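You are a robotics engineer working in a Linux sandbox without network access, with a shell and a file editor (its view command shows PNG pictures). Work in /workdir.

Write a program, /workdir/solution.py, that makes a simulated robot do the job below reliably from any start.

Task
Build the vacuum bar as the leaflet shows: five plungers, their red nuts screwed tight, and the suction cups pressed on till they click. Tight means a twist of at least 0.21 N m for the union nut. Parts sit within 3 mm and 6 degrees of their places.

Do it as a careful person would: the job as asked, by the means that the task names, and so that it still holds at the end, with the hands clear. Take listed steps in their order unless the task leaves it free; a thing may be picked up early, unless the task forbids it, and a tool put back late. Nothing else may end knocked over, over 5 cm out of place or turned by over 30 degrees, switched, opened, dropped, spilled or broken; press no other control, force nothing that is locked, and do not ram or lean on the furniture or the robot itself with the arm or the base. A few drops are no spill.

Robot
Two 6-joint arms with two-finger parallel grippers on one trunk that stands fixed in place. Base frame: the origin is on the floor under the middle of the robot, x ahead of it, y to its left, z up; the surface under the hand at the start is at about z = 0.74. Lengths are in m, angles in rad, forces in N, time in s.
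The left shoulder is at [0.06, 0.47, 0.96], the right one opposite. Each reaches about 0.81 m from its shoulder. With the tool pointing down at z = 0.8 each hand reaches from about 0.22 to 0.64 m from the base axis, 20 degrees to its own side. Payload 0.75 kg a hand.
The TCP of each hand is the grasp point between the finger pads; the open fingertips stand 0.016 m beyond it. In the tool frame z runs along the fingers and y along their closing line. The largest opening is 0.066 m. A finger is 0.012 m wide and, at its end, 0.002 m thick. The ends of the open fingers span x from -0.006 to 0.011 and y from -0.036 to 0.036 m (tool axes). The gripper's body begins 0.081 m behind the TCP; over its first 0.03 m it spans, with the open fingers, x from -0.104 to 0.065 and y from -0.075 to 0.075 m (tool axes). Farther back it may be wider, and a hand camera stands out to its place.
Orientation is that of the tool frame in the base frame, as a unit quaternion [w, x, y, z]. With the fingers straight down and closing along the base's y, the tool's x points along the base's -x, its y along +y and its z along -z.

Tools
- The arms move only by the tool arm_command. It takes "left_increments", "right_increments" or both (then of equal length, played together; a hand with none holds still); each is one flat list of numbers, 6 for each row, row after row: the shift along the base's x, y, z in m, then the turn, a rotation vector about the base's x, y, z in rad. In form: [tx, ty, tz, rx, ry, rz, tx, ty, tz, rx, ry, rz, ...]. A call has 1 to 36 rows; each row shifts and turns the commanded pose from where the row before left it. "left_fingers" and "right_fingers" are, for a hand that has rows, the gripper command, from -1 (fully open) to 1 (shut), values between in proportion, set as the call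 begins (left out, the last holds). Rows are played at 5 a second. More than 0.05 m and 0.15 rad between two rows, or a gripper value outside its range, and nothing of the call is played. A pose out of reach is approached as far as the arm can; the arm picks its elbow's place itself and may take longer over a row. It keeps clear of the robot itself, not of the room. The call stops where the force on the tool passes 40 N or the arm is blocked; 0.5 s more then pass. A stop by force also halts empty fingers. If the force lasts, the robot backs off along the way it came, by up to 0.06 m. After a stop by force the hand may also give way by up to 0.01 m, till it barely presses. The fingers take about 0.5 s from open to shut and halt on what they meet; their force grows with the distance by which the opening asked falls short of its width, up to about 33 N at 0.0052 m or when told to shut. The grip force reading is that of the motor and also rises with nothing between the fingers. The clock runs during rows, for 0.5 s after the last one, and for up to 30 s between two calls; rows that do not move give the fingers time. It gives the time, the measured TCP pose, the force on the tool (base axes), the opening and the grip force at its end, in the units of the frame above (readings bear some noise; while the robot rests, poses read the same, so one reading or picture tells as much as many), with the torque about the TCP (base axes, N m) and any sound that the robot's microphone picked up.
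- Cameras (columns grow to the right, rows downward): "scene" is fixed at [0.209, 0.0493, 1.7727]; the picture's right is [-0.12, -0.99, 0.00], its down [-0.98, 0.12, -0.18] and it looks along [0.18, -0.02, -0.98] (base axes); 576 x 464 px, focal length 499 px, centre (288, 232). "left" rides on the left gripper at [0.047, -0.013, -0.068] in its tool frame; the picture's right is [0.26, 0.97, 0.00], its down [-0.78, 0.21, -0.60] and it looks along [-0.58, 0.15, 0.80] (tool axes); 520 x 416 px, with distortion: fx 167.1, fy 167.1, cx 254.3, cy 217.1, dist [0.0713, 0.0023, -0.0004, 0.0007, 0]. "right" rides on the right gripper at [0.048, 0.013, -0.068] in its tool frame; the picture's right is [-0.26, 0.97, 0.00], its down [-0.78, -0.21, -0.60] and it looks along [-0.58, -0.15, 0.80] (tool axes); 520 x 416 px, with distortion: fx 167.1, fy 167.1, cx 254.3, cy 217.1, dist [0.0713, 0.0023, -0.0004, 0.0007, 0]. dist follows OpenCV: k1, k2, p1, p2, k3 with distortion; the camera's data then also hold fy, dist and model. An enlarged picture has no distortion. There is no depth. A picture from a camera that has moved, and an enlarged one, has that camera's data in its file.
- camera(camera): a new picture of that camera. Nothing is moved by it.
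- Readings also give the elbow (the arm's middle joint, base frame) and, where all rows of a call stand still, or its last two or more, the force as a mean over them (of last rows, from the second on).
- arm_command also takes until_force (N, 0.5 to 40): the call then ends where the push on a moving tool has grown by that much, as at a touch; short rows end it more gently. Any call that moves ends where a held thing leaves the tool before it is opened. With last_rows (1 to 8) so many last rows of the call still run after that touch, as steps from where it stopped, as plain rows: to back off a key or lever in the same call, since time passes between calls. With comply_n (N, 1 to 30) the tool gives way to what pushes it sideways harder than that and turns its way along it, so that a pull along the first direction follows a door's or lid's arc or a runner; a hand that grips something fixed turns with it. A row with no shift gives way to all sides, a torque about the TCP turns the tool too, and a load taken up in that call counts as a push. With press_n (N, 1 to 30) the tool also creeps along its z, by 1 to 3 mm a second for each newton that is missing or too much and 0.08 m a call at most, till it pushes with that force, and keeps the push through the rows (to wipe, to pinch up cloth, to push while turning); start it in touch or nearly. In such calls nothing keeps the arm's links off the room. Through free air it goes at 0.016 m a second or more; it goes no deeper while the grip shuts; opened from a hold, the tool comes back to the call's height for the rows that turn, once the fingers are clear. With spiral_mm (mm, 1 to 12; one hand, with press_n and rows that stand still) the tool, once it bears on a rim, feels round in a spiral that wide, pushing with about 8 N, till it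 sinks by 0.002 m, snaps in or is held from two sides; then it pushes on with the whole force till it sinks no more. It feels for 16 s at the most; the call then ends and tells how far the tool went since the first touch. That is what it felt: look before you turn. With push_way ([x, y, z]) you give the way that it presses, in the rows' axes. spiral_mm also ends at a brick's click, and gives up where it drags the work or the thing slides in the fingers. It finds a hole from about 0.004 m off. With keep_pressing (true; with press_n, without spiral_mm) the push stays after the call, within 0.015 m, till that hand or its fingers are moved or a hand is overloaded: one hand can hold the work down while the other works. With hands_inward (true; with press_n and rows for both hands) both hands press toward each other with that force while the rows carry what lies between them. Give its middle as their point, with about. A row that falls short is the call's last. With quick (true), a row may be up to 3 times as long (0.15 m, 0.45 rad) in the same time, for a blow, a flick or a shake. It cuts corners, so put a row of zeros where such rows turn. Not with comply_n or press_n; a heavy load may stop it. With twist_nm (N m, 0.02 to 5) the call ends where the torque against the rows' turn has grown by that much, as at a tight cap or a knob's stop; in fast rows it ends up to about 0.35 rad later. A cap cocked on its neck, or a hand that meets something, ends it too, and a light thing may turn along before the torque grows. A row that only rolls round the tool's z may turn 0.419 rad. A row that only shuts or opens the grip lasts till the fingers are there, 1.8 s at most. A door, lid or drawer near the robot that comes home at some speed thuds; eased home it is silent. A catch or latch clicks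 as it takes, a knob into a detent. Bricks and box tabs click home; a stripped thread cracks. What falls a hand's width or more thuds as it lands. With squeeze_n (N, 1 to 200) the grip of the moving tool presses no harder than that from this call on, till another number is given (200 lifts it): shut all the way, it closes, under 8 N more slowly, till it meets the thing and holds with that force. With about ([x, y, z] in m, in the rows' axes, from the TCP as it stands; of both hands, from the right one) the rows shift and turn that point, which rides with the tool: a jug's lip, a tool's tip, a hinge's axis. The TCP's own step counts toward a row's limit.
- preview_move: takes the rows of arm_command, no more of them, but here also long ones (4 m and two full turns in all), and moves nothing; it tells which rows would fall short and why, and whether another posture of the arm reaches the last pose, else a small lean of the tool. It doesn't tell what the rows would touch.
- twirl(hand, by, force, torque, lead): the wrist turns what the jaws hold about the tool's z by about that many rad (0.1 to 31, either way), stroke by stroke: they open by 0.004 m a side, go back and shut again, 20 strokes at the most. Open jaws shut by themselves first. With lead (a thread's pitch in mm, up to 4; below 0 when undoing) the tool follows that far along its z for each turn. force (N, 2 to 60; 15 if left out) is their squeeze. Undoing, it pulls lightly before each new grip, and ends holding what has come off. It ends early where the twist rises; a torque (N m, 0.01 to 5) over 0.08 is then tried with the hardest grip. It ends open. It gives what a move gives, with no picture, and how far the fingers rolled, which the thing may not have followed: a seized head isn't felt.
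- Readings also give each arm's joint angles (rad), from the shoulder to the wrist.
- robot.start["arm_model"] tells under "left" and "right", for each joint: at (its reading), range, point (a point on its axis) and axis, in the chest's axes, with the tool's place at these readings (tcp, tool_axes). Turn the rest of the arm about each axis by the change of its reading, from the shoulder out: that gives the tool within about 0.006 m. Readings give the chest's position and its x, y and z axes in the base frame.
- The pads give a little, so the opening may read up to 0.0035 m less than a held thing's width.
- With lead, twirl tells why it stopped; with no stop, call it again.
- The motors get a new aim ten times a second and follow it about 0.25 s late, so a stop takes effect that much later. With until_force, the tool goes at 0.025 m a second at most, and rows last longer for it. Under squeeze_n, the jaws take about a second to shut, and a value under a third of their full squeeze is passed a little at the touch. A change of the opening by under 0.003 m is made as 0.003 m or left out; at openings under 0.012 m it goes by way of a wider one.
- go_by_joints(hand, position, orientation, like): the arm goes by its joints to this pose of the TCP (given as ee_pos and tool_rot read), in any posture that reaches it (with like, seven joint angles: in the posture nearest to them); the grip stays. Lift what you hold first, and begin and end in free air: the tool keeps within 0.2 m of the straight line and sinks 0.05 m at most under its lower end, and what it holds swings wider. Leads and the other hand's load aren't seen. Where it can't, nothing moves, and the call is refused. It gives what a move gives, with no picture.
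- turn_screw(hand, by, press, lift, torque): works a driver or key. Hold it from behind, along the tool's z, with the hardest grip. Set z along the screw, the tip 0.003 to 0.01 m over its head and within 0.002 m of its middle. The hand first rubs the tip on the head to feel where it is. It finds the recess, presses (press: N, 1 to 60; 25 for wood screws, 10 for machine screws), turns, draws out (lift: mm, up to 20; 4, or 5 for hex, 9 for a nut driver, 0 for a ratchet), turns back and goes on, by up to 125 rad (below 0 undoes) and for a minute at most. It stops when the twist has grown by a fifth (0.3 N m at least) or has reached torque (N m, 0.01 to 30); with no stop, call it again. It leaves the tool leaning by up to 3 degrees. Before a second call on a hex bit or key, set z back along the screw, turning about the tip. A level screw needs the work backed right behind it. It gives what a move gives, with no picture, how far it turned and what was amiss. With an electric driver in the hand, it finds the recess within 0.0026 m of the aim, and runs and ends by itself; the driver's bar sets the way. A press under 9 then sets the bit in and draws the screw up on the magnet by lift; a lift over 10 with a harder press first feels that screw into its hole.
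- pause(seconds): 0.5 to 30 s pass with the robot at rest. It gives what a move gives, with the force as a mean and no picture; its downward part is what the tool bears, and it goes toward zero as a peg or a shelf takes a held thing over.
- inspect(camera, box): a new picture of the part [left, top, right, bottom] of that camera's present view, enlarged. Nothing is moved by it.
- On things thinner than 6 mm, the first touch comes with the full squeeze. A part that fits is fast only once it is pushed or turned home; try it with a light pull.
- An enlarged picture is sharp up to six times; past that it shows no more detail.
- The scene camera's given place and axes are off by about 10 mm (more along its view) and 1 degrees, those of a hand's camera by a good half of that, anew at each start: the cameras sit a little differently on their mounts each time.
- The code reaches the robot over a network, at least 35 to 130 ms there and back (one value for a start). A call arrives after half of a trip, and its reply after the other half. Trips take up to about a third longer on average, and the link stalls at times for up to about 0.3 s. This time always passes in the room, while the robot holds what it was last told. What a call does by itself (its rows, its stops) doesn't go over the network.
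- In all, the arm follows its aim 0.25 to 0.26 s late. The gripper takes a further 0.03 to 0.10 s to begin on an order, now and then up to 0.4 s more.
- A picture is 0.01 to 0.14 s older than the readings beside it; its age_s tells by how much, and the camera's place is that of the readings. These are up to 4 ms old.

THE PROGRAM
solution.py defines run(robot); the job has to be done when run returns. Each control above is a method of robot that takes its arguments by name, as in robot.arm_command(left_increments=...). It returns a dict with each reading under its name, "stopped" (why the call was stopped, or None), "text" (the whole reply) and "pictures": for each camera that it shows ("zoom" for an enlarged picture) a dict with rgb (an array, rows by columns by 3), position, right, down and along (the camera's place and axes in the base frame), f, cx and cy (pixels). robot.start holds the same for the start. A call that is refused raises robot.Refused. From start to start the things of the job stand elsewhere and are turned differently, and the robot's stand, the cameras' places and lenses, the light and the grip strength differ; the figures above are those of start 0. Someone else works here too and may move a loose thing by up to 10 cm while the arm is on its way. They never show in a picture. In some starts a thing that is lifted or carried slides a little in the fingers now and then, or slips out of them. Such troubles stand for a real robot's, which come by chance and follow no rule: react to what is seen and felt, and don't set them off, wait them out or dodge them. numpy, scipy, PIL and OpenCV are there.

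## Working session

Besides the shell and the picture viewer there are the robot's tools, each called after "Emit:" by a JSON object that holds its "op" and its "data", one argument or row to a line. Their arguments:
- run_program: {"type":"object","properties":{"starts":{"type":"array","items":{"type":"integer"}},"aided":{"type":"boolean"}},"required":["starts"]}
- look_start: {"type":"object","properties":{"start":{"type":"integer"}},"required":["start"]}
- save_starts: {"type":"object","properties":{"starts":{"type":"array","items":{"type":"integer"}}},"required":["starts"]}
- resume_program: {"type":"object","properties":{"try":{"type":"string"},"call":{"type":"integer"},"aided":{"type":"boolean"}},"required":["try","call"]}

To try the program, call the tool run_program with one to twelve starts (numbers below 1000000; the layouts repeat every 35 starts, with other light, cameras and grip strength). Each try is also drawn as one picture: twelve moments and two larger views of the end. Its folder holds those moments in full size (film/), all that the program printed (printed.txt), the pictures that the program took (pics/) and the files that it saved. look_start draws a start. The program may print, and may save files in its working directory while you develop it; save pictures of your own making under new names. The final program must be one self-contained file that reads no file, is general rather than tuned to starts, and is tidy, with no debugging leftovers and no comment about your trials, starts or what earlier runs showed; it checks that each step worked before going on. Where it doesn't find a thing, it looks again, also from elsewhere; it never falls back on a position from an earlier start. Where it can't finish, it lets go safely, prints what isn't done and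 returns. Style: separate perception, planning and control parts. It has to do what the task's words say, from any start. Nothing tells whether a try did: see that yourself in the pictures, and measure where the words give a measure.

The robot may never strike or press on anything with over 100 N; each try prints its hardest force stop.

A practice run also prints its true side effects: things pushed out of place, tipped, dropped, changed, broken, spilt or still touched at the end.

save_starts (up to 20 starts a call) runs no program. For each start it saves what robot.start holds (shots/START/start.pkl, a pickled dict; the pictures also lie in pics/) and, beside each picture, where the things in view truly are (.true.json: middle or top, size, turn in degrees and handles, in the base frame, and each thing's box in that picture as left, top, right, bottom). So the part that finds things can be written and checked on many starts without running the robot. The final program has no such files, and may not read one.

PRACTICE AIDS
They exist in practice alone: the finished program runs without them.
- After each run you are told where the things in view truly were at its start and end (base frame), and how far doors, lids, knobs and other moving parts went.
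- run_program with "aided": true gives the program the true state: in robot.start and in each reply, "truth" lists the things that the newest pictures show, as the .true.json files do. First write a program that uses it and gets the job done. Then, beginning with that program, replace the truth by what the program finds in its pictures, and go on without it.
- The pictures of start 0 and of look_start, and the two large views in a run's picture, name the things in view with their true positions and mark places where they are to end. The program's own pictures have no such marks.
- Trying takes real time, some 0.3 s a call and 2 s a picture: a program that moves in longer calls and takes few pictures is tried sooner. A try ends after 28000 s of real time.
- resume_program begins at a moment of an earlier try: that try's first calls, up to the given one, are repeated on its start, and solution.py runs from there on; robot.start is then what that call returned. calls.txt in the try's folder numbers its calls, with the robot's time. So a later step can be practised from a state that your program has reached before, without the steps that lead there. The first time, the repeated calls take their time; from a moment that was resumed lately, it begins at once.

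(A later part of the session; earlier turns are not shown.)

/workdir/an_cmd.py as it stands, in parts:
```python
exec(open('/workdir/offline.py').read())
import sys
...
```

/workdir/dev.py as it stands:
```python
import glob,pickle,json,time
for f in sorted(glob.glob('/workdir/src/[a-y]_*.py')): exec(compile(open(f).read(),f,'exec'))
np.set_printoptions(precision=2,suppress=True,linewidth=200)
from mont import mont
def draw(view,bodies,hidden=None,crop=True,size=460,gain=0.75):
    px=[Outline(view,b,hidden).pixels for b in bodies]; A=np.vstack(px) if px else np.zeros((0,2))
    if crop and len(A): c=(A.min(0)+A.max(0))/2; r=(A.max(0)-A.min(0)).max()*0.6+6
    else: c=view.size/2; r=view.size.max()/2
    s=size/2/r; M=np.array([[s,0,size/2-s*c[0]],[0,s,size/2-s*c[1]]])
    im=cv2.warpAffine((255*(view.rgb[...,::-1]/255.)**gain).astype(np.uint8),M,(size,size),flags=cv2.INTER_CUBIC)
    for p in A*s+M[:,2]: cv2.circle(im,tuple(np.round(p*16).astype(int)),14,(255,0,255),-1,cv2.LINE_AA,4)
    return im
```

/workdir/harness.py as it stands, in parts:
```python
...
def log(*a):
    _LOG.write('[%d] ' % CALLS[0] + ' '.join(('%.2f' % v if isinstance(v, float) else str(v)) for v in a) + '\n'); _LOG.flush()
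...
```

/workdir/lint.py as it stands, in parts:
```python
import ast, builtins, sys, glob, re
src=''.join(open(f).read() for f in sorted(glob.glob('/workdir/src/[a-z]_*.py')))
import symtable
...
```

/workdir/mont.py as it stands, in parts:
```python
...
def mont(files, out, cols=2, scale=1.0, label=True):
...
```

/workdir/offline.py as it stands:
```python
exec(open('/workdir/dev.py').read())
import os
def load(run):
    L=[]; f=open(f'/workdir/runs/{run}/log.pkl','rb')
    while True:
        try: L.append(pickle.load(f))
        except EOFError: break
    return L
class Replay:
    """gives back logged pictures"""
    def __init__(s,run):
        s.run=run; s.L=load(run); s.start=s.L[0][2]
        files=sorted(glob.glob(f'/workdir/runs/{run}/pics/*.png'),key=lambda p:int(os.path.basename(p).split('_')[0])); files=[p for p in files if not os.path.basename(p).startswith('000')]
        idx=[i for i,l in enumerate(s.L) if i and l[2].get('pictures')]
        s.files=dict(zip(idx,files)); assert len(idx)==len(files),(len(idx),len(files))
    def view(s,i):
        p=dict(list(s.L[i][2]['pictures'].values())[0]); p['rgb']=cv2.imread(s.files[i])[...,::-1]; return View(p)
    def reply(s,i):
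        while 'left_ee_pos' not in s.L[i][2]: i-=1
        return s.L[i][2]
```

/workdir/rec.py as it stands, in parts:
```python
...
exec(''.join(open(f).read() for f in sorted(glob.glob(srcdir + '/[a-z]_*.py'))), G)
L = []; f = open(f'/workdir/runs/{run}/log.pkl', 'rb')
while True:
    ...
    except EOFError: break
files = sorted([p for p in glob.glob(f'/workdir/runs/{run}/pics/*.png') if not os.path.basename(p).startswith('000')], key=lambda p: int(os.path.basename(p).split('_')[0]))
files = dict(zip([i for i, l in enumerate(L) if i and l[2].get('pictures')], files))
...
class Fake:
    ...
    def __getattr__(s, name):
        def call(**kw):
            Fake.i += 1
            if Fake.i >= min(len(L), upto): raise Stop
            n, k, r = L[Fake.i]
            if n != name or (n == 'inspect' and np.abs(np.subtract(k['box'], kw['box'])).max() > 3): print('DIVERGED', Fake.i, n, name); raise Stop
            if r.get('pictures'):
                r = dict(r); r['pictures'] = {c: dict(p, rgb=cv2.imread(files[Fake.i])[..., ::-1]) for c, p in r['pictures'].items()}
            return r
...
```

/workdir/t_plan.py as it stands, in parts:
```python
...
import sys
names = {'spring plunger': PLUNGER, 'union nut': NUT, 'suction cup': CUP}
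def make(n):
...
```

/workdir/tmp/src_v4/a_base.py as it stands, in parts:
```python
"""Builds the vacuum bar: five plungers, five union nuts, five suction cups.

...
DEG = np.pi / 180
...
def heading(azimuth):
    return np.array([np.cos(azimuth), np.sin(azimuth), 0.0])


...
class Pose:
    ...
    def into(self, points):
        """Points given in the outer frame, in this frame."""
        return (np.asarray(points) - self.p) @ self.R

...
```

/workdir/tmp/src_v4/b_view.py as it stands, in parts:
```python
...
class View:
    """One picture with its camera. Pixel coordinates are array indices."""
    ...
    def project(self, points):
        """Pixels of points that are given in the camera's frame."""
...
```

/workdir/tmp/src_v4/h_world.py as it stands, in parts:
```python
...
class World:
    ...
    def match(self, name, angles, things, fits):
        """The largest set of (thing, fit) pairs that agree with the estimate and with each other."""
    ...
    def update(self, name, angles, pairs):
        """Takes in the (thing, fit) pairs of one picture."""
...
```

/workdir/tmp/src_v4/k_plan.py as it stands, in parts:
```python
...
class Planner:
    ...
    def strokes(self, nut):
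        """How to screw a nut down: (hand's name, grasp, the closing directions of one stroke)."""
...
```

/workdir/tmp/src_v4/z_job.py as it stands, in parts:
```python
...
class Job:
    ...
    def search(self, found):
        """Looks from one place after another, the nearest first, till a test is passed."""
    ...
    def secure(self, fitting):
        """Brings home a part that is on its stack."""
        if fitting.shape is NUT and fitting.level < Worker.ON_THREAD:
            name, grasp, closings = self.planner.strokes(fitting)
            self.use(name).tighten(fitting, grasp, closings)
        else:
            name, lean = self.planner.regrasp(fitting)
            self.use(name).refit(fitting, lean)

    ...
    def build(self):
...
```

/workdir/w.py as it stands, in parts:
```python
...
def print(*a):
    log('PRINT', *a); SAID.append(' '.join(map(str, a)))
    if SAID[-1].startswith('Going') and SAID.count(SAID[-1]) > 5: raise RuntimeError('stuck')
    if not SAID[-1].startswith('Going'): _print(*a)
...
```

```bash
cd /workdir; for s in 0 1 2 3 5 6 7 9; do echo "== $s"; grep -h PRINT runs/017_start$s/out.txt | cut -c1-120; grep -A40 CRASH runs/017_start$s/out.txt | grep -v '\^\|~~\|in g$\|try: r = f' | tail -8; done
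```

```text
== 0
[643] PRINT Going on after: a cup wouldn't go on
== 1
[375] PRINT Going on after: the bar isn't where it was
== 2
[95] PRINT Going on after: a plunger isn't where it was
[250] PRINT Going on after: a plunger isn't where it was
[417] PRINT Going on after: a plunger isn't where it was
[550] PRINT Going on after: a plunger isn't where it was
[688] PRINT Going on after: a plunger isn't where it was
[823] PRINT Going on after: a plunger isn't where it was
[823] PRINT crash
    _run(robot)
  File "solution.py", line 2120, in run
    job.build()
  File "solution.py", line 2104, in build
    print("Going on after:", mishap)
  File "solution.py", line 2263, in print
    if SAID[-1].startswith('Going') and SAID.count(SAID[-1]) > 5: raise RuntimeError('stuck')
RuntimeError: stuck
== 3
[253] PRINT Going on after: a nut isn't where it was
[475] PRINT Going on after: the bar isn't where it was
[826] PRINT Going on after: the right hand has no room for the cup
[1015] PRINT Going on after: a cup wouldn't go on
[1039] PRINT Going on after: the bar isn't where it was
== 5
[170] PRINT Going on after: the bar isn't where it was
[194] PRINT Going on after: the bar isn't where it was
[224] PRINT Going on after: the bar isn't where it was
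[691] PRINT Going on after: a cup wouldn't go on
[768] PRINT Going on after: a cup wouldn't go on
[818] PRINT Going on after: a cup wouldn't go on
[869] PRINT Going on after: a cup wouldn't go on
[917] PRINT Going on after: a cup wouldn't go on
[1037] PRINT Going on after: a cup wouldn't go on
[1037] PRINT crash
    job.build()
  File "solution.py", line 2104, in build
    print("Going on after:", mishap)
  File "solution.py", line 2263, in print
    if SAID[-1].startswith('Going') and SAID.count(SAID[-1]) > 5: raise RuntimeError('stuck')
RuntimeError: stuck

[1037] PRINT crash
== 6
[493] PRINT Going on after: the bar isn't where it was
[620] PRINT Going on after: the right hand has no room for the cup
[695] PRINT Going on after: a cup wouldn't go on
[747] PRINT Going on after: the right hand has no room for the cup
[816] PRINT Going on after: a cup wouldn't go on
[824] PRINT Going on after: a cup isn't where it was
[935] PRINT Going on after: a cup wouldn't go on
[943] PRINT Going on after: a cup isn't where it was
[971] PRINT Going on after: no cup can be brought to a free socket
[973] PRINT Going on after: no cup can be brought to a free socket
[975] PRINT Going on after: no cup can be brought to a free socket
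[977] PRINT Going on after: no cup can be brought to a free socket
[979] PRINT Going on after: no cup can be brought to a free socket
[983] PRINT Going on after: no cup can be brought to a free socket
[983] PRINT crash
    job.build()
  File "solution.py", line 2104, in build
    print("Going on after:", mishap)
  File "solution.py", line 2263, in print
    if SAID[-1].startswith('Going') and SAID.count(SAID[-1]) > 5: raise RuntimeError('stuck')
RuntimeError: stuck

[983] PRINT crash
== 7
[411] PRINT Going on after: no nut can be brought to a free socket
[413] PRINT Going on after: no nut can be brought to a free socket
[416] PRINT Going on after: no nut can be brought to a free socket
[418] PRINT Going on after: no nut can be brought to a free socket
[420] PRINT Going on after: no nut can be brought to a free socket
[422] PRINT Going on after: no nut can be brought to a free socket
[422] PRINT crash
    job.build()
  File "solution.py", line 2104, in build
    print("Going on after:", mishap)
  File "solution.py", line 2263, in print
    if SAID[-1].startswith('Going') and SAID.count(SAID[-1]) > 5: raise RuntimeError('stuck')
RuntimeError: stuck

[422] PRINT crash
== 9
[925] PRINT Going on after: a cup wouldn't go on
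```

```bash
cd /workdir && cat > an_nut.py <<'EOF'
exec(open('/workdir/offline.py').read())
import sys,re
# per stroke: true nut rotation, bar drift, twist readings
def things(r): 
    t=r.get('truth'); return t['things'] if t else []
run=sys.argv[1]; only=sys.argv[2] if len(sys.argv)>2 else 'tilt'
L=load(run); lines=open(f'runs/{run}/out.txt').read().split('\n')
cur=None
def truth_at(i,p):
    for j in range(i,min(i+12,len(L))):
        T=things(L[j][2]) if L[j][2].get('pictures') else []
        n=[t for t in T if t['name']=='union nut' and np.hypot(*(np.array(t['centre'][:2])-p[:2]))<.03 and t['centre'][2]>.79]
        if n: return n[0],[t for t in T if t['name']=='vacuum bar']
    return None,None
out=[]
for l in lines:
    m=re.match(r'\[(\d+)\]\s+(.*)',l)
    if not m: continue
    i,s=int(m[1]),m[2]
    if '.strokes(' in s: print(i,s[:110]); last=None; tot=0
    if re.match(r'[lr]\.stroke\(',s): cur=[]; head=s; i0=i
    elif cur is not None and s.startswith('. '):
        p=np.array([float(x) for x in re.search(r'p \[(.*?)\]',s)[1].split()])/1000
        cur.append((re.search(r'az (\S+)',s)[1],re.search(r'T (\S+)',s)[1],re.search(r'gap (\S+)',s)[1],re.search(r'F (\[.*?\])',s)[1]))
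    elif cur is not None and s.startswith('stroke ->'):
        a,_=truth_at(i0-6,p); 
        for j in range(i0,i0-9,-1):
            if L[j][2].get('pictures'): a,b0=truth_at(j,p); break
        n,b=truth_at(i,p)
        d=(a['yaw']-n['yaw'])%360 if a and n else -1
        print('   ',head[8:].split(',')[3][:5],'true %d'%d,'z %.1f'%(n['centre'][2]*1000) if n else '', 'moved',(np.subtract(n['centre'],a['centre'])[:2]*1000).round(1) if a and n else '',s[10:],' '.join('%s:%s/%s'%c[:3] for c in cur))
        cur=None
EOF
./py an_nut.py 017_start9 | cut -c1-230
```

```text
296 .strokes(Fit(nut,0,15.9)) -> (right,Body(nut,[7.0 0.0 16.9],[-36.8 -0.0 -43.9]),arr(20,)) Traceback (most recent call last):
  File "/workdir/an_nut.py", line 26, in <module>
    a,_=truth_at(i0-6,p);
        ~~~~~~~~^^^^^^^^
  File "/workdir/an_nut.py", line 11, in truth_at
    T=things(L[j][2]) if L[j][2].get('pictures') else []
      ~~~~~~^^^^^^^^^
  File "/workdir/an_nut.py", line 5, in things
    t=r.get('truth'); return t['things'] if t else []
                             ~^^^^^^^^^^
TypeError: list indices must be integers or slices, not str
```

```bash
cd /workdir && sed -i "s/return t\['things'\] if t else \[\]/return t or []/" an_nut.py && ./py an_nut.py 017_start9 | cut -c1-250
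```

```text
296 .strokes(Fit(nut,0,15.9)) -> (right,Body(nut,[7.0 0.0 16.9],[-36.8 -0.0 -43.9]),arr(20,)) 
    1.658 true 95 z 811.0 moved [0. 0.] False  85:-0.05/28.1
    1.658 true 97 z 811.0 moved [0. 0.] False  84:-0.03/29.1
    1.658 true 89 z 810.0 moved [0. 0.] False  86:-0.03/28.6
    1.658 true 98 z 810.0 moved [0. 0.] False  86:-0.01/28.3
    1.658 true 96 z 809.0 moved [1. 0.] False  85:-0.16/29.3
    1.658 true 91 z 809.0 moved [0. 0.] False  85:-0.23/28.1
    1.658 true 96 z 809.0 moved [0. 0.] False  85:-0.15/28.8
    1.658 true 95 z 808.0 moved [0. 0.] False  85:-0.20/29.3
    1.658 true 94 z 808.0 moved [0. 0.] False  85:-0.07/28.1
    1.658 true 97 z 807.0 moved [1. 0.] False  85:-0.11/29.0
    1.658 true 95 z 807.0 moved [0. 0.] False  85:-0.18/29.1
    1.658 true 58 z 807.0 moved [0. 0.] False  171:-0.01/28.1 163:-0.01/28.1 156:0.00/28.1 147:-0.01/28.1 139:-0.07/28.1 131:-0.03/28.1 124:0.17/28.1 116:0.27/28.6 108:0.11/29.3 100:0.00/29.3 92:-0.08/28.6
    1.658 true 1 z 807.0 moved [-1.  0.] True  173:0.17/29.3 165:-0.03/28.6 157:0.07/28.2 150:0.31/29.0 142:-0.01/29.4 133:-0.10/29.3 124:-0.28/28.3
437 .strokes(Fit(nut,1,16.0)) -> (left,Body(nut,[6.0 0.0 17.6],[-28.6 -0.0 -49.6]),arr(12,)) 
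    0.959 true 54 z 811.0 moved [0. 0.] False  0:-0.08/28.6
    0.959 true 57 z 811.0 moved [0. 0.] False  -0:-0.08/28.6
    0.959 true 54 z 811.0 moved [0. 0.] False  0:-0.05/29.0
    0.959 true 58 z 811.0 moved [0. 0.] False  0:-0.02/28.3
    0.959 true 54 z 810.0 moved [0. 0.] False  1:-0.04/29.3
    0.959 true 55 z 810.0 moved [0. 0.] False  1:-0.02/28.1
    0.959 true 55 z 810.0 moved [0. 1.] False  0:-0.02/29.3
    0.959 true 55 z 810.0 moved [0. 0.] False  0:-0.02/28.1
    0.959 true 54 z 809.0 moved [0. 0.] False  1:-0.07/29.3
    0.959 true 55 z 809.0 moved [0. 0.] False  0:-0.01/28.1
    0.959 true 54 z 809.0 moved [0. 0.] False  0:0.05/29.3
    0.959 true 55 z 809.0 moved [0. 0.] False  -0:0.00/28.1
    0.959 true 54 z 808.0 moved [0. 0.] False  1:0.03/29.3
    0.959 true 54 z 808.0 moved [-1.  0.] False  0:-0.01/28.2
    0.959 true 56 z 808.0 moved [0. 0.] False  1:-0.00/29.1
    0.959 true 51 z 808.0 moved [0. 0.] False  0:-0.00/28.1
    0.959 true 56 z 808.0 moved [0. 0.] False  1:-0.09/29.3
    0.959 true 53 z 807.0 moved [0. 0.] False  0:-0.07/28.1
    0.959 true 55 z 807.0 moved [0. 0.] False  1:-0.04/29.3
    0.959 true 47 z 807.0 moved [0. 0.] False  46:-0.08/28.2 38:0.03/28.2 30:-0.02/28.1 22:0.02/28.1 14:0.07/28.1 6:0.04/28.1 4:0.08/28.1
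    0.959 true 18 z 807.0 moved [-1.  0.] False  47:0.07/29.1 39:-0.06/28.2 32:0.12/28.1 25:0.28/28.1 19:0.39/28.3 12:0.25/29.0 10:0.19/29.3
    0.959 true 1 z 807.0 moved [-1.  0.] True  48:0.32/28.8 41:0.19/29.3 33:0.04/29.3 24:-0.14/28.3 17:0.23/28.3
658 .strokes(Fit(nut,2,16.3)) -> (left,Body(nut,[4.3 0.0 18.3],[-14.8 -0.0 -55.3]),arr(32,)) 
    2.705 true 155 z 811.0 moved [0. 0.] False  -25:0.03/29.1
    2.705 true 157 z 810.0 moved [0. 1.] False  -24:0.02/28.1
    2.705 true 153 z 810.0 moved [0. 0.] False  -25:0.01/28.6
    2.705 true 155 z 809.0 moved [0. 0.] False  -25:-0.02/29.3
    2.705 true 156 z 808.0 moved [0. 0.] False  -25:-0.01/28.5
    2.705 true 151 z 808.0 moved [0. 0.] False  -25:-0.00/28.1
    2.705 true 150 z 807.0 moved [0. 0.] False  6:-0.04/29.0 -2:0.03/29.0 -10:0.00/29.0 -17:0.01/29.0 -22:0.04/29.0
    2.705 true 27 z 807.0 moved [0. 0.] True  123:0.13/29.3 116:0.20/29.3 108:0.09/29.0 101:0.13/28.1 94:0.32/28.1 89:0.47/28.1 84:0.51/28.3 78:0.35/29.0 71:0.25/29.3 63:0.07/29.3 55:-0.02/28.6 49:0.29/28.2 43:0.38/28.8
759 .strokes(Fit(nut,3,15.8)) -> (left,Body(nut,[0.8 0.0 18.5],[-0.0 -0.0 -57.3]),arr(67,)) 
    5.76 true 330 z 810.0 moved [0. 0.] False  -110:0.01/28.6
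    5.76 true 330 z 809.0 moved [-2.  0.] False  -109:0.06/28.1
    5.76 true 327 z 807.0 moved [-2.  0.] False  -109:-0.00/28.1
    5.76 true 108 z 807.0 moved [0. 0.] True  156:0.07/28.5 139:0.04/28.2 122:0.12/28.1 107:0.38/28.1 103:0.42/28.1
819 .strokes(Fit(nut,4,17.4)) -> (left,Body(nut,[0.8 0.0 18.5],[-0.0 -0.0 -57.3]),arr(67,)) 
    5.76 true 330 z 810.0 moved [0. 0.] False  -104:0.06/27.9
    5.76 true 327 z 809.0 moved [-3. -1.] False  -104:0.05/28.1
    5.76 true 323 z 807.0 moved [-2.  0.] False  -105:0.02/28.1
    5.76 true 116 z 807.0 moved [-2.  0.] True  161:-0.00/28.2 144:-0.00/28.1 128:0.10/28.1 111:0.21/28.1 108:0.29/28.1 104:0.37/28.1 101:0.45/28.1
```

```bash
cd /workdir && cat > an_nut2.py <<'EOF'
exec(open('/workdir/offline.py').read())
import sys,re
for run in sys.argv[1:]:
  L=load(run); lines=open(f'runs/{run}/out.txt').read().split('\n'); cur=None; print(run)
  def truth_at(js,p):
    for j in js:
        if j>=len(L): continue
        T=(L[j][2].get('truth') or []) if L[j][2].get('pictures') else []
        n=[t for t in T if t['name']=='union nut' and np.hypot(*(np.array(t['centre'][:2])-p[:2]))<.03 and t['centre'][2]>.79]
        if n: return n[0]
  for l in lines:
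    m=re.match(r'\[(\d+)\]\s+(.*)',l)
    if not m: continue
    i,s=int(m[1]),m[2]
    if '.strokes(' in s: head=re.search(r'nut,(\d)',s)[1]+' '+re.search(r'-> \((\w)',s)[1]+' lean %d'%round(-float(re.search(r'\],\[(\S+)',s)[1])); tot=0; mv=[]; first=None; cnt=0
    if re.match(r'[lr]\.stroke\(',s): cur=[]; i0=i
    elif cur is not None and s.startswith('. '):
        p=np.array([float(x) for x in re.search(r'p \[(.*?)\]',s)[1].split()])/1000
        cur.append((re.search(r'T (\S+)',s)[1],re.search(r'gap (\S+)',s)[1]))
    elif cur is not None and s.startswith('stroke ->'):
        a=truth_at(range(i0,i0-9,-1),p); n=truth_at(range(i,i+9),p)
        if a and n:
            first=first or a; mv.append((np.subtract(n['centre'],a['centre'])[:2]*1000).round().astype(int))
            if 'True' in s: print('  ',head,'past',(first['yaw']-n['yaw']+180)%360-180,'moved',(np.subtract(n['centre'],first['centre'])[:2]*1000).round(),' '.join('%d,%d'%tuple(x) for x in mv if np.abs(x).max()>1),'|',' '.join(c[0] for c in cur[-4:]))
        cur=None
EOF
./py an_nut2.py 017_start{0,1,3,5,6,7,9}
```

```text
017_start0
   2 l lean 20 past 26.0 moved [-3.  0.] -3,1 | 0.16 0.17 -0.11 0.08
   1 r lean 0 past 21.0 moved [-5. -2.] -2,-1 -2,0 | 0.04 0.08 0.45 0.50
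   4 l lean 0 past 17.0 moved [-6.  0.] -2,0 -3,0 | 0.23 0.30 0.41 0.45
   3 l lean 0 past 18.0 moved [0. 0.]  | 0.06 0.33 0.35 0.46
   0 r lean 0 past 22.0 moved [-6. -2.] -3,-1 -2,-1 | 0.05 0.09 0.50 0.51
017_start1
   3 l lean 20 past 24.0 moved [-1.  1.]  | 0.32 0.22 0.06 -0.10
   2 r lean 0 past 75.0 moved [-4. -3.] -3,-2 | 0.00 0.12 0.45 0.56
   1 r lean 0 past 21.0 moved [-10.  -3.] -4,-1 -3,-1 -3,-1 | 0.13 0.26 0.37 0.42
   0 r lean 0 past 21.0 moved [-11.   1.] -3,-1 -6,1 | 0.11 0.34 0.40 0.54
   4 l lean 0 past 14.0 moved [-9.  2.] -2,1 -4,1 -3,0 | 0.04 0.12 0.35 0.46
017_start3
   0 r lean 40 past 28.0 moved [-10.  -4.] -6,-2 | 0.37 0.29 0.08
   1 l lean 24 past 26.0 moved [ 0. -1.]  | 0.49 0.32 0.14 -0.08
   2 l lean 0 past 96.0 moved [-9.  8.] -2,1 -3,2 -4,5 | 0.29 0.43 0.28 0.56
   3 l lean 0 past 19.0 moved [-5.  1.] -2,0 -2,1 | 0.05 0.11 0.46 0.54
   4 l lean 0 past 18.0 moved [-2.  1.]  | 0.16 0.28 0.36 0.44
017_start5
   2 l lean 0 past 81.0 moved [-13.  10.] -3,3 -2,2 -3,3 -5,2 | 0.24 0.31 0.44 0.46
   0 r lean 15 past 25.0 moved [-2. -1.]  | 0.34 0.52 0.58
   4 l lean 0 past 16.0 moved [-6.  2.] -2,0 -2,0 | 0.26 0.35 0.41 0.46
   3 l lean 0 past 17.0 moved [-4.  2.] -2,1 | 0.10 0.29 0.42 0.46
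   1 l lean 20 past 28.0 moved [-5.  0.] -2,0 -3,0 | -0.02 0.08 0.09 -0.11
017_start6
   1 l lean 15 past 27.0 moved [-18.   4.] -2,1 -2,0 -4,0 -9,2 | 0.29 0.01 -0.05 0.06
   3 l lean 0 past 18.0 moved [-1.  1.]  | 0.14 0.05 0.36 0.45
   2 l lean 0 past 17.0 moved [0. 0.]  | 0.26 0.34 0.38 0.46
   0 r lean 0 past 20.0 moved [-5. -1.] -2,0 -2,0 | 0.03 0.13 0.35 0.43
   4 l lean 0 past 15.0 moved [-5.  2.] -2,1 -2,0 | 0.10 0.24 0.34 0.43
017_start7
   1 l lean 0 past 36.0 moved [-5. -2.] -2,0 -3,0 -2,0 2,-2 | 0.33 0.42 0.21 0.51
   3 l lean 0 past 17.0 moved [-1.  3.] 1,3 | 0.29 0.34 0.41 0.36
   2 l lean 0 past 17.0 moved [-4.  4.] -2,2 | 0.18 0.35 0.39 0.44
   4 l lean 0 past 18.0 moved [-3.  0.]  | -0.05 0.06 0.35 0.51
017_start9
   0 r lean 37 past 22.0 moved [1. 0.]  | 0.31 -0.01 -0.10 -0.28
   1 l lean 29 past 25.0 moved [-3.  1.]  | 0.19 0.04 -0.14 0.23
   2 l lean 15 past 24.0 moved [0. 1.]  | 0.07 -0.02 0.29 0.38
   3 l lean 0 past 15.0 moved [-4.  0.] -2,0 -2,0 | 0.04 0.12 0.38 0.42
   4 l lean 0 past 16.0 moved [-7. -1.] -3,-1 -2,0 -2,0 | 0.21 0.29 0.37 0.45
```

```bash
cd /workdir && sed -n 1,135p runs/017_start2/out.txt | grep -v '^\[[0-9]*\] *\. ' | cut -c1-190
```

```text
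[8] l.calibrate() -> True [5.0 6.3 3.7]
[9] l.adopt(.) -> None Body(nut,[630.7 -285.5 740.0],[0.0 0.0 57.3]) 0.46
[9] l.adopt(.) -> None Body(nut,[369.8 272.0 740.0],[0.0 0.0 57.3]) 0.52
[14] l.scan() -> None nn bar [500.0 0.0 90.0] False off [-0.0 -0.0 -0.0 0.0 0.0 0.0] tz 740.0
[16] l.adopt(.) -> None Body(nut,[254.6 -151.0 740.0],[0.0 0.0 57.3]) 0.64
[16] l.adopt(.) -> None Body(nut,[256.0 28.1 740.0],[0.0 0.0 57.3]) 0.68
[16] l.adopt(.) -> None Body(cup,[338.9 -116.6 740.0],[0.0 0.0 57.3]) 0.57
[21] l.scan() -> None nnnnc bar [500.0 0.0 90.0] False off [0.1 0.1 0.2 0.1 -1.1 1.9] tz 740.0
[27] l.scan() -> None nnnnc bar [514.8 -73.8 99.1] True off [0.1 1.1 0.0 -0.3 -0.7 2.2] tz 740.2
[32] l.scan() -> None nnnnc bar [514.8 -73.8 99.1] True off [0.1 1.1 0.0 -0.3 -0.7 2.2] tz 740.2
[37] l.scan() -> None nnnnc bar [516.0 -55.2 99.5] True off [3.0 0.1 2.4 -4.5 -3.0 6.8] tz 738.9
[45] r.calibrate() -> True [-3.5 2.0 13.1]
[46] r.adopt(.) -> None Body(cup,[518.7 -382.6 738.9],[0.0 0.0 57.3]) 0.72
[46] r.adopt(.) -> None Body(cup,[374.2 -330.3 738.9],[0.0 0.0 57.3]) 0.68
[52] r.adopt(.) -> None Body(plunger,[586.4 233.7 738.9],[0.0 0.0 57.3]) 0.49
[53] r.adopt(.) -> None Body(plunger,[415.7 -13.8 738.9],[0.0 0.0 57.3]) 0.47
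[54] r.adopt(.) -> None Body(plunger,[409.0 25.4 738.9],[0.0 0.0 57.3]) 0.57
[54] r.scan() -> None nnnncccppp bar [509.2 -60.8 98.8] True off [0.7 0.2 -0.3 2.2 -1.1 1.8] tz 738.9
[56] r.adopt(.) -> None Body(nut,[263.4 38.3 739.0],[0.0 0.0 57.3]) 0.73
[56] r.adopt(.) -> None Body(nut,[326.5 -240.9 739.0],[0.0 0.0 57.3]) 0.77
[56] r.adopt(.) -> None Body(nut,[260.8 -130.9 739.0],[0.0 0.0 57.3]) 0.80
[56] r.adopt(.) -> None Body(cup,[343.3 -105.5 739.0],[0.0 0.0 57.3]) 0.76
[58] r.adopt(.) -> None Body(plunger,[310.2 135.3 738.9],[0.0 0.0 57.3]) 0.53
[58] r.scan() -> None nnnncccpppnnncp bar [504.4 -64.9 98.1] True off [1.5 -0.1 0.4 1.4 -0.7 3.7] tz 738.9
[60] r.adopt(.) -> None Body(nut,[649.7 -308.9 738.7],[0.0 0.0 57.3]) 0.72
[65] r.scan() -> None nnnncccpppnnncpn bar [504.6 -64.4 98.1] True off [1.2 0.0 0.4 1.8 -0.8 3.4] tz 738.7
[69] r.scan() -> None nnnncccpppnnncpn bar [506.0 -63.6 98.0] True off [1.2 0.3 0.2 1.7 -0.8 3.5] tz 738.7
[71] r.adopt(.) -> None Body(cup,[302.5 -404.6 738.6],[0.0 0.0 57.3]) 0.70
[73] r.scan() -> None nnnncccpppnnncpnc bar [505.0 -64.3 98.1] True off [1.1 -0.1 0.5 1.8 -1.0 3.4] tz 738.6
[73] CHECKPOINT t 70 [0, 0, 0, 0, 0]
[76] r.scan() -> None nnnncccpppnnncpnc bar [504.9 -64.3 98.1] True off [1.1 -0.1 0.5 1.8 -1.0 3.3] tz 738.6
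[79] r.adopt(.) -> None Body(cup,[267.3 -323.6 738.7],[0.0 0.0 57.3]) 0.63
[79] r.scan() -> None nnnncccpppnnncpncc bar [504.9 -64.3 98.1] True off [1.1 -0.1 0.5 1.8 -1.0 3.3] tz 738.7
[82] r.scan() -> None nnnncccpppnnncpncc bar [505.3 -64.0 98.1] True off [1.2 -0.0 0.3 1.8 -0.9 3.2] tz 738.6
[87] r.scan() -> None nnnncccpppnnncpncc bar [505.5 -63.8 98.2] True off [1.2 0.0 0.3 1.8 -0.8 3.2] tz 738.7
[89] r.adopt(.) -> None Body(nut,[395.9 288.5 738.7],[0.0 0.0 57.3]) 0.80
[90] r.adopt(.) -> None Body(plunger,[453.3 278.3 738.7],[0.0 0.0 57.3]) 0.56
[90] r.scan() -> None nnnncccpppnnncpnccnp bar [505.6 -63.8 98.2] True off [1.2 0.1 0.3 1.8 -0.8 3.2] tz 738.7
[90]  .early_move() -> None 
[90]  .next_move(plunger,(Stack(0,0),Stack(1,0),Stack(2,0),Stack(3,0),Stack(4,0))) -> (left,0.3491,Part(plunger),Fit(plunger,3,1.9)) 
[91] l.pick(Part(plunger),0.3491)
[94]  l.scan() -> None nnnncccpppnnncpnccnp bar [505.6 -63.8 98.2] True off [1.9 0.1 2.4 -4.4 -3.3 6.9] tz 738.7
[95]  sight Part(plunger) False 0.07/1.00 rel [-1.3 1.6 -152.1] chg [0.0 0.0 0.0]
[95] PRINT Going on after: a plunger isn't where it was
[95] l.get_clear()
[98] r.get_clear()
[98]  .recover() -> None 
[98] CHECKPOINT t 108 [0, 0, 0, 0, 0]
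[102] l.scan() -> None nnnncccppnnncpnccnp bar [505.6 -63.8 98.2] False off [1.9 0.1 2.4 -4.4 -3.3 6.9] tz 738.7
[108] l.scan() -> None nnnncccppnnncpnccnp bar [505.6 -63.8 98.2] False off [1.9 0.1 2.4 -4.4 -3.3 6.9] tz 738.7
[110] l.scan() -> None nnnncccppnnncpnccnp bar [505.6 -63.8 98.2] False off [1.9 0.1 2.4 -4.4 -3.3 6.9] tz 738.7
[114] l.scan() -> None nnnncccppnnncpnccnp bar [505.6 -63.8 98.2] False off [1.9 0.1 2.4 -4.4 -3.3 6.9] tz 738.7
[116] l.scan() -> None nnnncccppnnncpnccnp bar [505.6 -63.8 98.2] False off [1.9 0.1 2.4 -4.4 -3.3 6.9] tz 738.7
[118] l.scan() -> None nnnncccppnnncpnccnp bar [506.9 -65.4 98.0] True off [1.8 0.5 2.4 -4.9 -4.7 7.3] tz 738.7
[119] l.scan() -> None nnnncccppnnncpnccnp bar [507.6 -66.2 97.9] True off [1.8 0.7 2.3 -5.0 -4.9 7.4] tz 738.7
[121] l.scan() -> None nnnncccppnnncpnccnp bar [507.6 -66.2 97.9] True off [1.8 0.7 2.3 -5.0 -4.9 7.4] tz 738.7
[124] l.scan() -> None nnnncccppnnncpnccnp bar [507.6 -66.2 97.9] True off [1.8 0.7 2.3 -5.0 -4.9 7.4] tz 738.7
[126] l.adopt(.) -> None Body(nut,[424.6 241.2 738.7],[0.0 0.0 57.3]) 0.53
[128] l.scan() -> None nnnncccppnnncpnccnpn bar [507.6 -66.2 97.9] True off [1.8 0.7 2.3 -5.0 -4.9 7.4] tz 738.7
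[131] l.scan() -> None nnnncccppnnncpnccnpn bar [507.6 -66.2 97.9] True off [1.8 0.7 2.3 -5.0 -4.9 7.4] tz 738.7
[137] l.scan() -> None nnnncccppnnncpnccnpn bar [507.6 -66.2 97.9] True off [1.8 0.7 2.3 -5.0 -4.9 7.4] tz 738.7
[143] l.scan() -> None nnnncccppnnncpnccnpn bar [499.1 -70.1 97.4] True off [1.8 0.7 2.3 -4.9 -4.6 7.3] tz 738.5
[145] l.adopt(.) -> None Body(nut,[378.1 235.5 738.5],[0.0 0.0 57.3]) 0.56
[147] l.scan() -> None nnnncccppnnncpnccnpnn bar [499.1 -70.1 97.4] True off [1.8 0.7 2.3 -4.9 -4.6 7.3] tz 738.5
[152] l.scan() -> None nnnncccppnnncpnccnpnn bar [499.1 -70.1 97.4] True off [1.8 0.7 2.3 -4.9 -4.6 7.3] tz 738.5
[158] l.scan() -> None nnnncccppnnncpnccnpnn bar [499.1 -70.1 97.4] True off [1.8 0.7 2.3 -4.9 -4.6 7.3] tz 738.5
[160] l.adopt(.) -> None Body(nut,[273.1 -247.3 738.5],[0.0 0.0 57.3]) 0.45
[164] l.scan() -> None nnnncccppnnncpnccnpnnn bar [499.1 -70.1 97.4] True off [1.8 0.7 2.3 -4.9 -4.6 7.3] tz 738.5
[166] l.adopt(.) -> None Body(nut,[296.9 -246.6 738.5],[0.0 0.0 57.3]) 0.54
[166] l.adopt(.) -> None Body(cup,[329.5 -333.2 738.5],[0.0 0.0 57.3]) 0.51
[166] l.adopt(.) -> None Body(cup,[234.9 -346.3 738.5],[0.0 0.0 57.3]) 0.62
[172] l.scan() -> None nnnncccppnnncpnccnpnnnncc bar [499.1 -70.1 97.4] True off [1.8 0.7 2.3 -4.9 -4.6 7.3] tz 738.5
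[177] l.scan() -> None nnnncccppnnncpnccnpnnnncc bar [499.1 -70.1 97.4] True off [1.8 0.7 2.3 -4.9 -4.6 7.3] tz 738.5
[184] l.scan() -> None nnnncccppnnncpnccnpnnnncc bar [499.1 -70.1 97.4] True off [1.8 0.7 2.3 -4.9 -4.6 7.3] tz 738.5
[189] r.scan() -> None nnnncccppnnncpnccnpnnnncc bar [503.3 -72.3 97.3] True off [1.0 -0.0 0.3 1.8 -0.8 3.2] tz 739.0
[192] r.scan() -> None nnnncccppnnncpnccnpnnnncc bar [503.4 -72.6 97.3] True off [1.0 -0.0 0.3 1.8 -0.8 3.2] tz 738.9
[196] r.scan() -> None nnnncccppnnncpnccnpnnnncc bar [503.4 -72.5 97.3] True off [1.0 0.0 0.3 1.8 -0.8 3.2] tz 738.9
[198] r.scan() -> None nnnncccppnnncpnccnpnnnncc bar [503.5 -72.6 97.3] True off [1.0 0.0 0.3 1.7 -0.9 3.2] tz 738.9
[204] r.scan() -> None nnnncccppnnncpnccnpnnnncc bar [503.5 -72.6 97.3] True off [1.0 -0.0 0.3 1.7 -0.9 3.2] tz 738.9
[211] r.scan() -> None nnnncccppnnncpnccnpnnnncc bar [506.7 -66.0 98.1] True off [1.0 0.2 0.3 1.8 -0.9 3.2] tz 738.4
[214] r.scan() -> None nnnncccppnnncpnccnpnnnncc bar [506.6 -65.9 98.1] True off [1.0 0.2 0.3 1.8 -0.9 3.2] tz 738.4
[217] r.scan() -> None nnnncccppnnncpnccnpnnnncc bar [506.8 -65.6 98.1] True off [1.0 0.2 0.2 1.8 -0.9 3.2] tz 738.4
```

```bash
cd /workdir && ls runs/017_start2/pics | grep png | head -30 | tr '\n' ' '; cat mont.py; ls runs/017_start2/fit_* | head -30 | xargs -n1 basename | tr '\n' ' '
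```

```text
000_left.png 000_right.png 000_scene.png 005_left.png 006_zoom.png 008_left.png 009_zoom.png 010_left.png 011_zoom.png 012_zoom.png 013_zoom.png 015_zoom.png 016_zoom.png 018_left.png 019_zoom.png 020_zoom.png 021_zoom.png 023_zoom.png 024_zoom.png 026_left.png 027_zoom.png 028_zoom.png 030_zoom.png 031_zoom.png 033_left.png 034_zoom.png 036_zoom.png 037_zoom.png 040_left.png 041_zoom.png import sys, cv2, numpy as np
def mont(files, out, cols=2, scale=1.0, label=True):
    ims=[cv2.imread(f) if isinstance(f,str) else f for f in files]
    ims=[cv2.resize(i,None,fx=scale,fy=scale,interpolation=cv2.INTER_CUBIC if scale>1 else cv2.INTER_AREA) for i in ims]
    h=max(i.shape[0] for i in ims); w=max(i.shape[1] for i in ims)
    rows=(len(ims)+cols-1)//cols
    M=np.zeros((rows*h,cols*w,3),np.uint8)
    for k,i in enumerate(ims):
        r,c=divmod(k,cols); M[r*h:r*h+i.shape[0],c*w:c*w+i.shape[1]]=i
        if label and isinstance(files[k],str):
            cv2.putText(M,'/'.join(files[k].split('/')[-3:]).replace('pics/',''),(c*w+3,r*h+12),cv2.FONT_HERSHEY_SIMPLEX,0.4,(0,255,255),1)
    cv2.imwrite(out,M)
if __name__=='__main__':
    mont(sys.argv[4:],sys.argv[1],int(sys.argv[2]),float(sys.argv[3]))
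fit_0010_0001.jpg fit_0010_0002.jpg fit_0011_0003.jpg fit_0011_0004.jpg fit_0012_0005.jpg fit_0012_0006.jpg fit_0013_0007.jpg fit_0013_0008.jpg fit_0014_0009.jpg fit_0014_0010.jpg fit_0017_0011.jpg fit_0017_0012.jpg fit_0018_0013.jpg fit_0018_0014.jpg fit_0019_0015.jpg fit_0019_0016.jpg fit_0020_0017.jpg fit_0020_0018.jpg fit_0021_0019.jpg fit_0021_0020.jpg fit_0024_0021.jpg fit_0024_0022.jpg fit_0025_0023.jpg fit_0025_0024.jpg fit_0026_0025.jpg fit_0026_0026.jpg fit_0027_0027.jpg fit_0027_0028.jpg fit_0030_0029.jpg fit_0030_0030.jpg 
```

```bash
cd /workdir && R=runs/017_start2/pics; ./py mont.py tmp/m.png 3 1 $R/010_left.png $R/018_left.png $R/026_left.png $R/033_left.png $R/040_left.png $R/009_zoom.png
```

```text
(no output)
```

View /workdir/tmp/m.png

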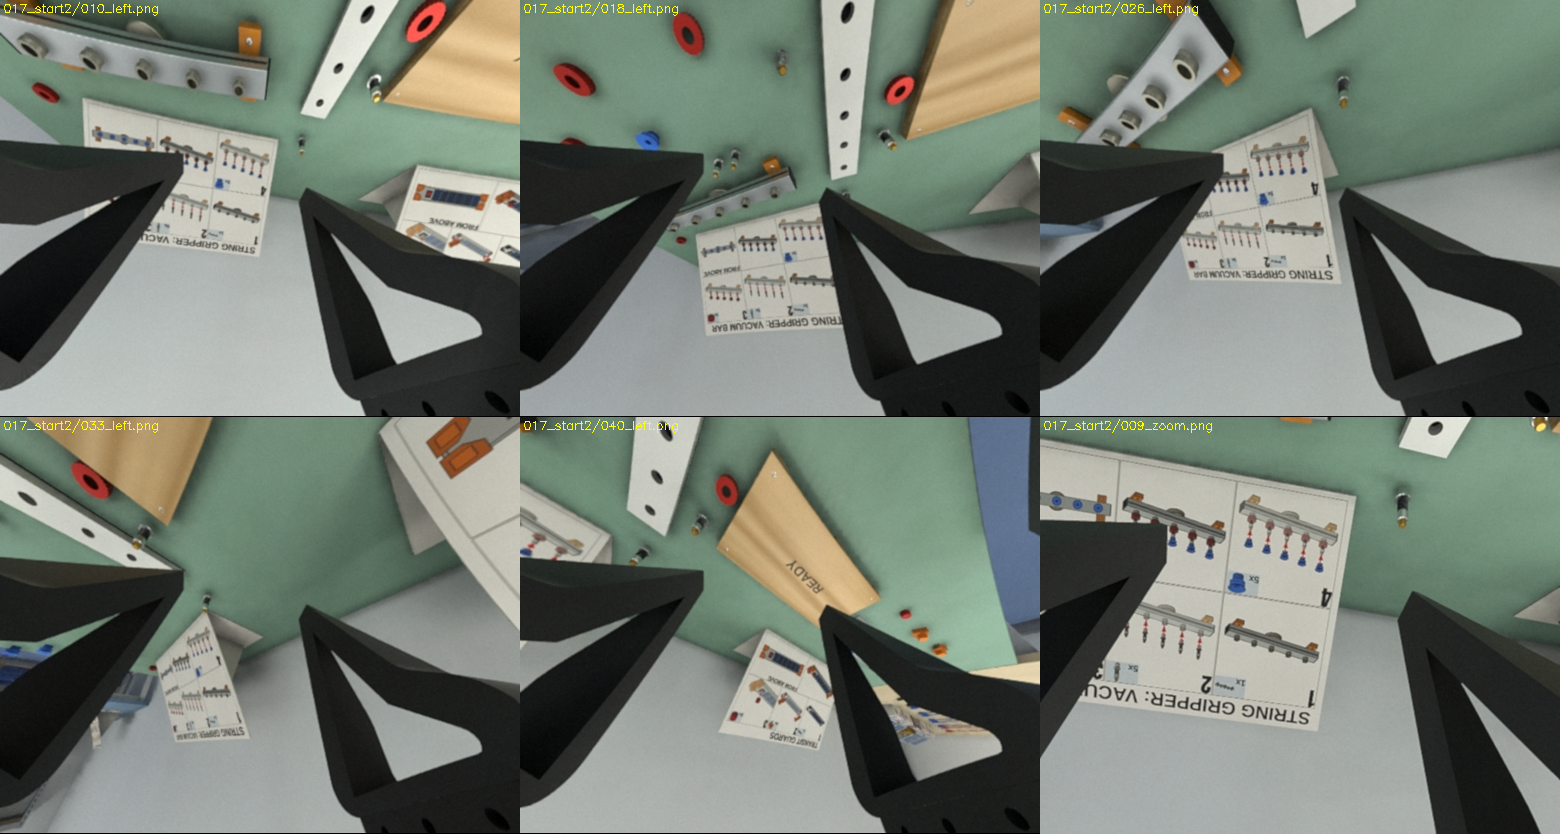

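```bash
cd /workdir && cat > rep.py <<'EOF'
# replay(run, srcdir) -> namespace; Fake robot that serves logged replies (pictures are re-cut if the zoom box differs)
import sys, glob, pickle, os, numpy as np, cv2
np.set_printoptions(precision=1, suppress=True, linewidth=220)
class Stop(Exception): pass
def source(srcdir='src'):
    G = {'__name__': 'sol'}
    exec(compile(''.join(open(f).read() for f in sorted(glob.glob('/workdir/' + srcdir + '/[a-z]_*.py'))), 'sol', 'exec'), G); return G
def logof(run):
    L = []; f = open(f'/workdir/runs/{run}/log.pkl', 'rb')
    while True:
        try: L.append(pickle.load(f))
        except EOFError: break
    files = sorted([p for p in glob.glob(f'/workdir/runs/{run}/pics/*.png') if not os.path.basename(p).startswith('000')], key=lambda p: int(os.path.basename(p).split('_')[0]))
    return L, dict(zip([i for i, l in enumerate(L) if i and l[2].get('pictures')], files))
class Fake:
    class Refused(Exception): pass
    def __init__(s, run, upto=10**6):
        s.L, s.files = logof(run); s.start = s.L[0][2]; s.i = 0; s.upto = upto
    def reply(s, i):
        r = s.L[i][2]
        if r.get('pictures'): r = dict(r); r['pictures'] = {c: dict(p, rgb=cv2.imread(s.files[i])[..., ::-1]) for c, p in r['pictures'].items()}
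        return r
    def __getattr__(s, name):
        def call(**kw):
            if s.i + 1 >= min(len(s.L), s.upto): raise Stop
            s.i += 1
            n, k, r = s.L[s.i]
            if n != name or (n == 'inspect' and np.abs(np.subtract(k['box'], kw['box'])).max() > 3): print('DIVERGED', s.i, n, name); raise Stop
            return s.reply(s.i)
        return call
def upto(run, n, srcdir='tmp/src_v4'):
    G = source(srcdir); F = Fake(run, n + 1); job = G['Job'](F); G['print'] = lambda *a: None
    try: job.build()
    except Stop: pass
    return G, F, job
def truth(F, i, name=None):
    return [t for t in F.L[i][2].get('truth') or [] if name in (None, t['name'])]
EOF
cat > an_pnp.py <<'EOF'
from rep import *
# true camera pose of wide pictures by the truth boxes vs. read pose
from scipy.optimize import least_squares
run=sys.argv[1]; G=source('tmp/src_v4'); globals().update({k:v for k,v in G.items() if k[0]!='_'}); F=Fake(run)
for i in range(1,int(sys.argv[2])):
    if F.L[i][0]!='camera': continue
    v=View(list(F.reply(i)['pictures'].values())[0]); T=[t for t in truth(F,i) if t['name'] in('union nut','suction cup','spring plunger') and t.get('box') and min(t['box'][:2])>1 and t['box'][2]<518 and t['box'][3]<414]
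    P=np.array([t['centre'] for t in T]); 
    if len(T)==0: continue
    px=np.array([[(t['box'][0]+t['box'][2])/2,(t['box'][1]+t['box'][3])/2] for t in T])
    e=px-v.project(v.read_pose.into(P))
    print(i,F.L[i][1],len(T),e.round(0).tolist())
EOF
./py an_pnp.py 017_start2 75
```

```text
Traceback (most recent call last):
  File "/workdir/an_pnp.py", line 4, in <module>
    run=sys.argv[1]; G=source('tmp/src_v4'); globals().update({k:v for k,v in G.items() if k[0]!='_'}); F=Fake(run)
                                                                                                          ~~~~^^^^^
  File "/workdir/rep.py", line 18, in __init__
    s.L, s.files = logof(run); s.start = s.L[0][2]; s.i = 0; s.upto = upto
                   ~~~~~^^^^^
  File "/workdir/rep.py", line 9, in logof
    L = []; f = open(f'/workdir/runs/{run}/log.pkl', 'rb')
                ~~~~^^^^^^^^^^^^^^^^^^^^^^^^^^^^^^^^^^^^^^
FileNotFoundError: [Errno 2] No such file or directory: '/workdir/runs/<function run at 0x7f1b50bdf4c0>/log.pkl'
```

```bash
cd /workdir && sed -i "s/if k\[0\]!='_'})/if k[0]!='_' and k!='run'})/" an_pnp.py && ./py an_pnp.py 017_start2 75 | cut -c1-220
```

```text
(no output)
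```

```bash
cd /workdir && ./py -c "
from rep import *
F=Fake('017_start2')
for i in (9,15): print(F.L[i][0],F.L[i][1],F.L[i][2].get('truth'))
" | cut -c1-1500
```

```text
camera {'camera': 'left'} [{'name': 'vacuum bar', 'centre': [0.515, -0.079, 0.773], 'size': [0.366, 0.09, 0.066], 'yaw': -84.0, 'tilt': 0, 'foot_top_z': [0.74, 0.806]}, {'name': 'spring plunger', 'centre': [0.419, 0.011, 0.769], 'size': [0.018, 0.018, 0.058], 'yaw': 26.0, 'tilt': 0, 'foot_top_z': [0.74, 0.798]}, {'name': 'spring plunger', 'centre': [0.424, -0.028, 0.769], 'size': [0.018, 0.018, 0.058], 'yaw': -96.0, 'tilt': 0, 'foot_top_z': [0.74, 0.798]}, {'name': 'spring plunger', 'centre': [0.602, 0.208, 0.769], 'size': [0.018, 0.018, 0.058], 'yaw': 23.0, 'tilt': 0, 'foot_top_z': [0.74, 0.798]}, {'name': 'spring plunger', 'centre': [0.473, 0.265, 0.769], 'size': [0.018, 0.018, 0.058], 'yaw': 65.0, 'tilt': 0, 'foot_top_z': [0.74, 0.798]}, {'name': 'union nut', 'centre': [0.416, 0.275, 0.747], 'size': [0.03, 0.029, 0.014], 'yaw': -153.0, 'tilt': 0, 'foot_top_z': [0.74, 0.754]}, {'name': 'suction cup', 'centre': [0.366, -0.344, 0.752], 'size': [0.03, 0.03, 0.025], 'yaw': 137.0, 'tilt': 0, 'foot_top_z': [0.74, 0.765]}, {'name': 'union nut', 'centre': [0.332, -0.25, 0.747], 'size': [0.03, 0.029, 0.014], 'yaw': 54.0, 'tilt': 0, 'foot_top_z': [0.74, 0.754]}, {'name': 'suction cup', 'centre': [0.507, -0.401, 0.752], 'size': [0.03, 0.03, 0.025], 'yaw': 141.0, 'tilt': 0, 'foot_top_z': [0.74, 0.765]}, {'name': 'union nut', 'centre': [0.27, -0.138, 0.747], 'size': [0.03, 0.029, 0.014], 'yaw': 60.0, 'tilt': 0, 'foot_top_z': [0.74, 0.754]}, {'name': 'suction cup', 'centre': [0.271, -0.3
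arm_command {'left_increments': [0.0004, 0.0007, 0.002, -0.0008, -0.0077, 0.0034, -0.0126, 0.004, -0.0116, 0.0303, 0.0568, -0.1043, -0.014, 0.0033, -0.0108, 0.0238, 0.0523, -0.1056, -0.0143, 0.0036, -0.0102, 0.0171, 0.0501, -0.105, -0.0147, 0.0039, -0.0096, 0.0104, 0.0479, -0.104, -0.0149, 0.0042, -0.009, 0.0038, 0.0456, -0.1025, 0.0, 0.0, -0.0, 0.0, 0.0, 0.0, 0.0, 0.0, 0.0, 0.0, 0.0, 0.0]} [{'name': 'vacuum bar', 'centre': [0.515, -0.079, 0.773], 'size': [0.366, 0.09, 0.066], 'yaw': -84.0, 'tilt': 0, 'foot_top_z': [0.74, 0.806]}, {'name': 'spring plunger', 'centre': [0.419, 0.011, 0.769], 'size': [0.018, 0.018, 0.058], 'yaw': 26.0, 'tilt': 0, 'foot_top_z': [0.74, 0.798]}, {'name': 'spring plunger', 'centre': [0.424, -0.028, 0.769], 'size': [0.018, 0.018, 0.058], 'yaw': -96.0, 'tilt': 0, 'foot_top_z': [0.74, 0.798]}, {'name': 'spring plunger', 'centre': [0.602, 0.208, 0.769], 'size': [0.018, 0.018, 0.058], 'yaw': 23.0, 'tilt': 0, 'foot_top_z': [0.74, 0.798]}, {'name': 'spring plunger', 'centre': [0.473, 0.265, 0.769], 'size': [0.018, 0.018, 0.058], 'yaw': 65.0, 'tilt': 0, 'foot_top_z': [0.74, 0.798]}, {'name': 'union nut', 'centre': [0.416, 0.275, 0.747], 'size': [0.03, 0.029, 0.014], 'yaw': -153.0, 'tilt': 0, 'foot_top_z': [0.74, 0.754]}, {'name': 'suction cup', 'centre': [0.366, -0.344, 0.752], 'size': [0.03, 0.03, 0.025], 'yaw': 137.0, 'tilt': 0, 'foot_top_z': [0.74, 0.765]}, {'name': 'union nut', 'centre': [0.332, -0.25, 0.747], 'size': [0.03, 0.029, 0.014], 'yaw': 54.0, 
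```

```bash
cd /workdir && cat > an_pnp.py <<'EOF'
from rep import *
import mont
RUN=sys.argv[1]; G=source('tmp/src_v4'); globals().update({k:v for k,v in G.items() if k[0]!='_'}); F=Fake(RUN); ims=[]
for i in map(int,sys.argv[2:]):
    v=View(list(F.reply(i)['pictures'].values())[0]); im=v.rgb[...,::-1].copy()
    for t in truth(F,i):
        pts=[t['centre']] if t['name']!='vacuum bar' else [np.r_[t['centre'][:2],.806]+k*.07*heading(t['yaw']*DEG) for k in range(-2,3)]
        for p in pts:
            u=v.project(v.read_pose.into(p)); cv2.drawMarker(im,tuple(int(x) for x in u),(255,0,255),0,9,1)
    ims.append(im)
mont.mont(ims,'tmp/m.png',3,1)
EOF
./py an_pnp.py 017_start2 9 16 23
```

```text
(no output)
```

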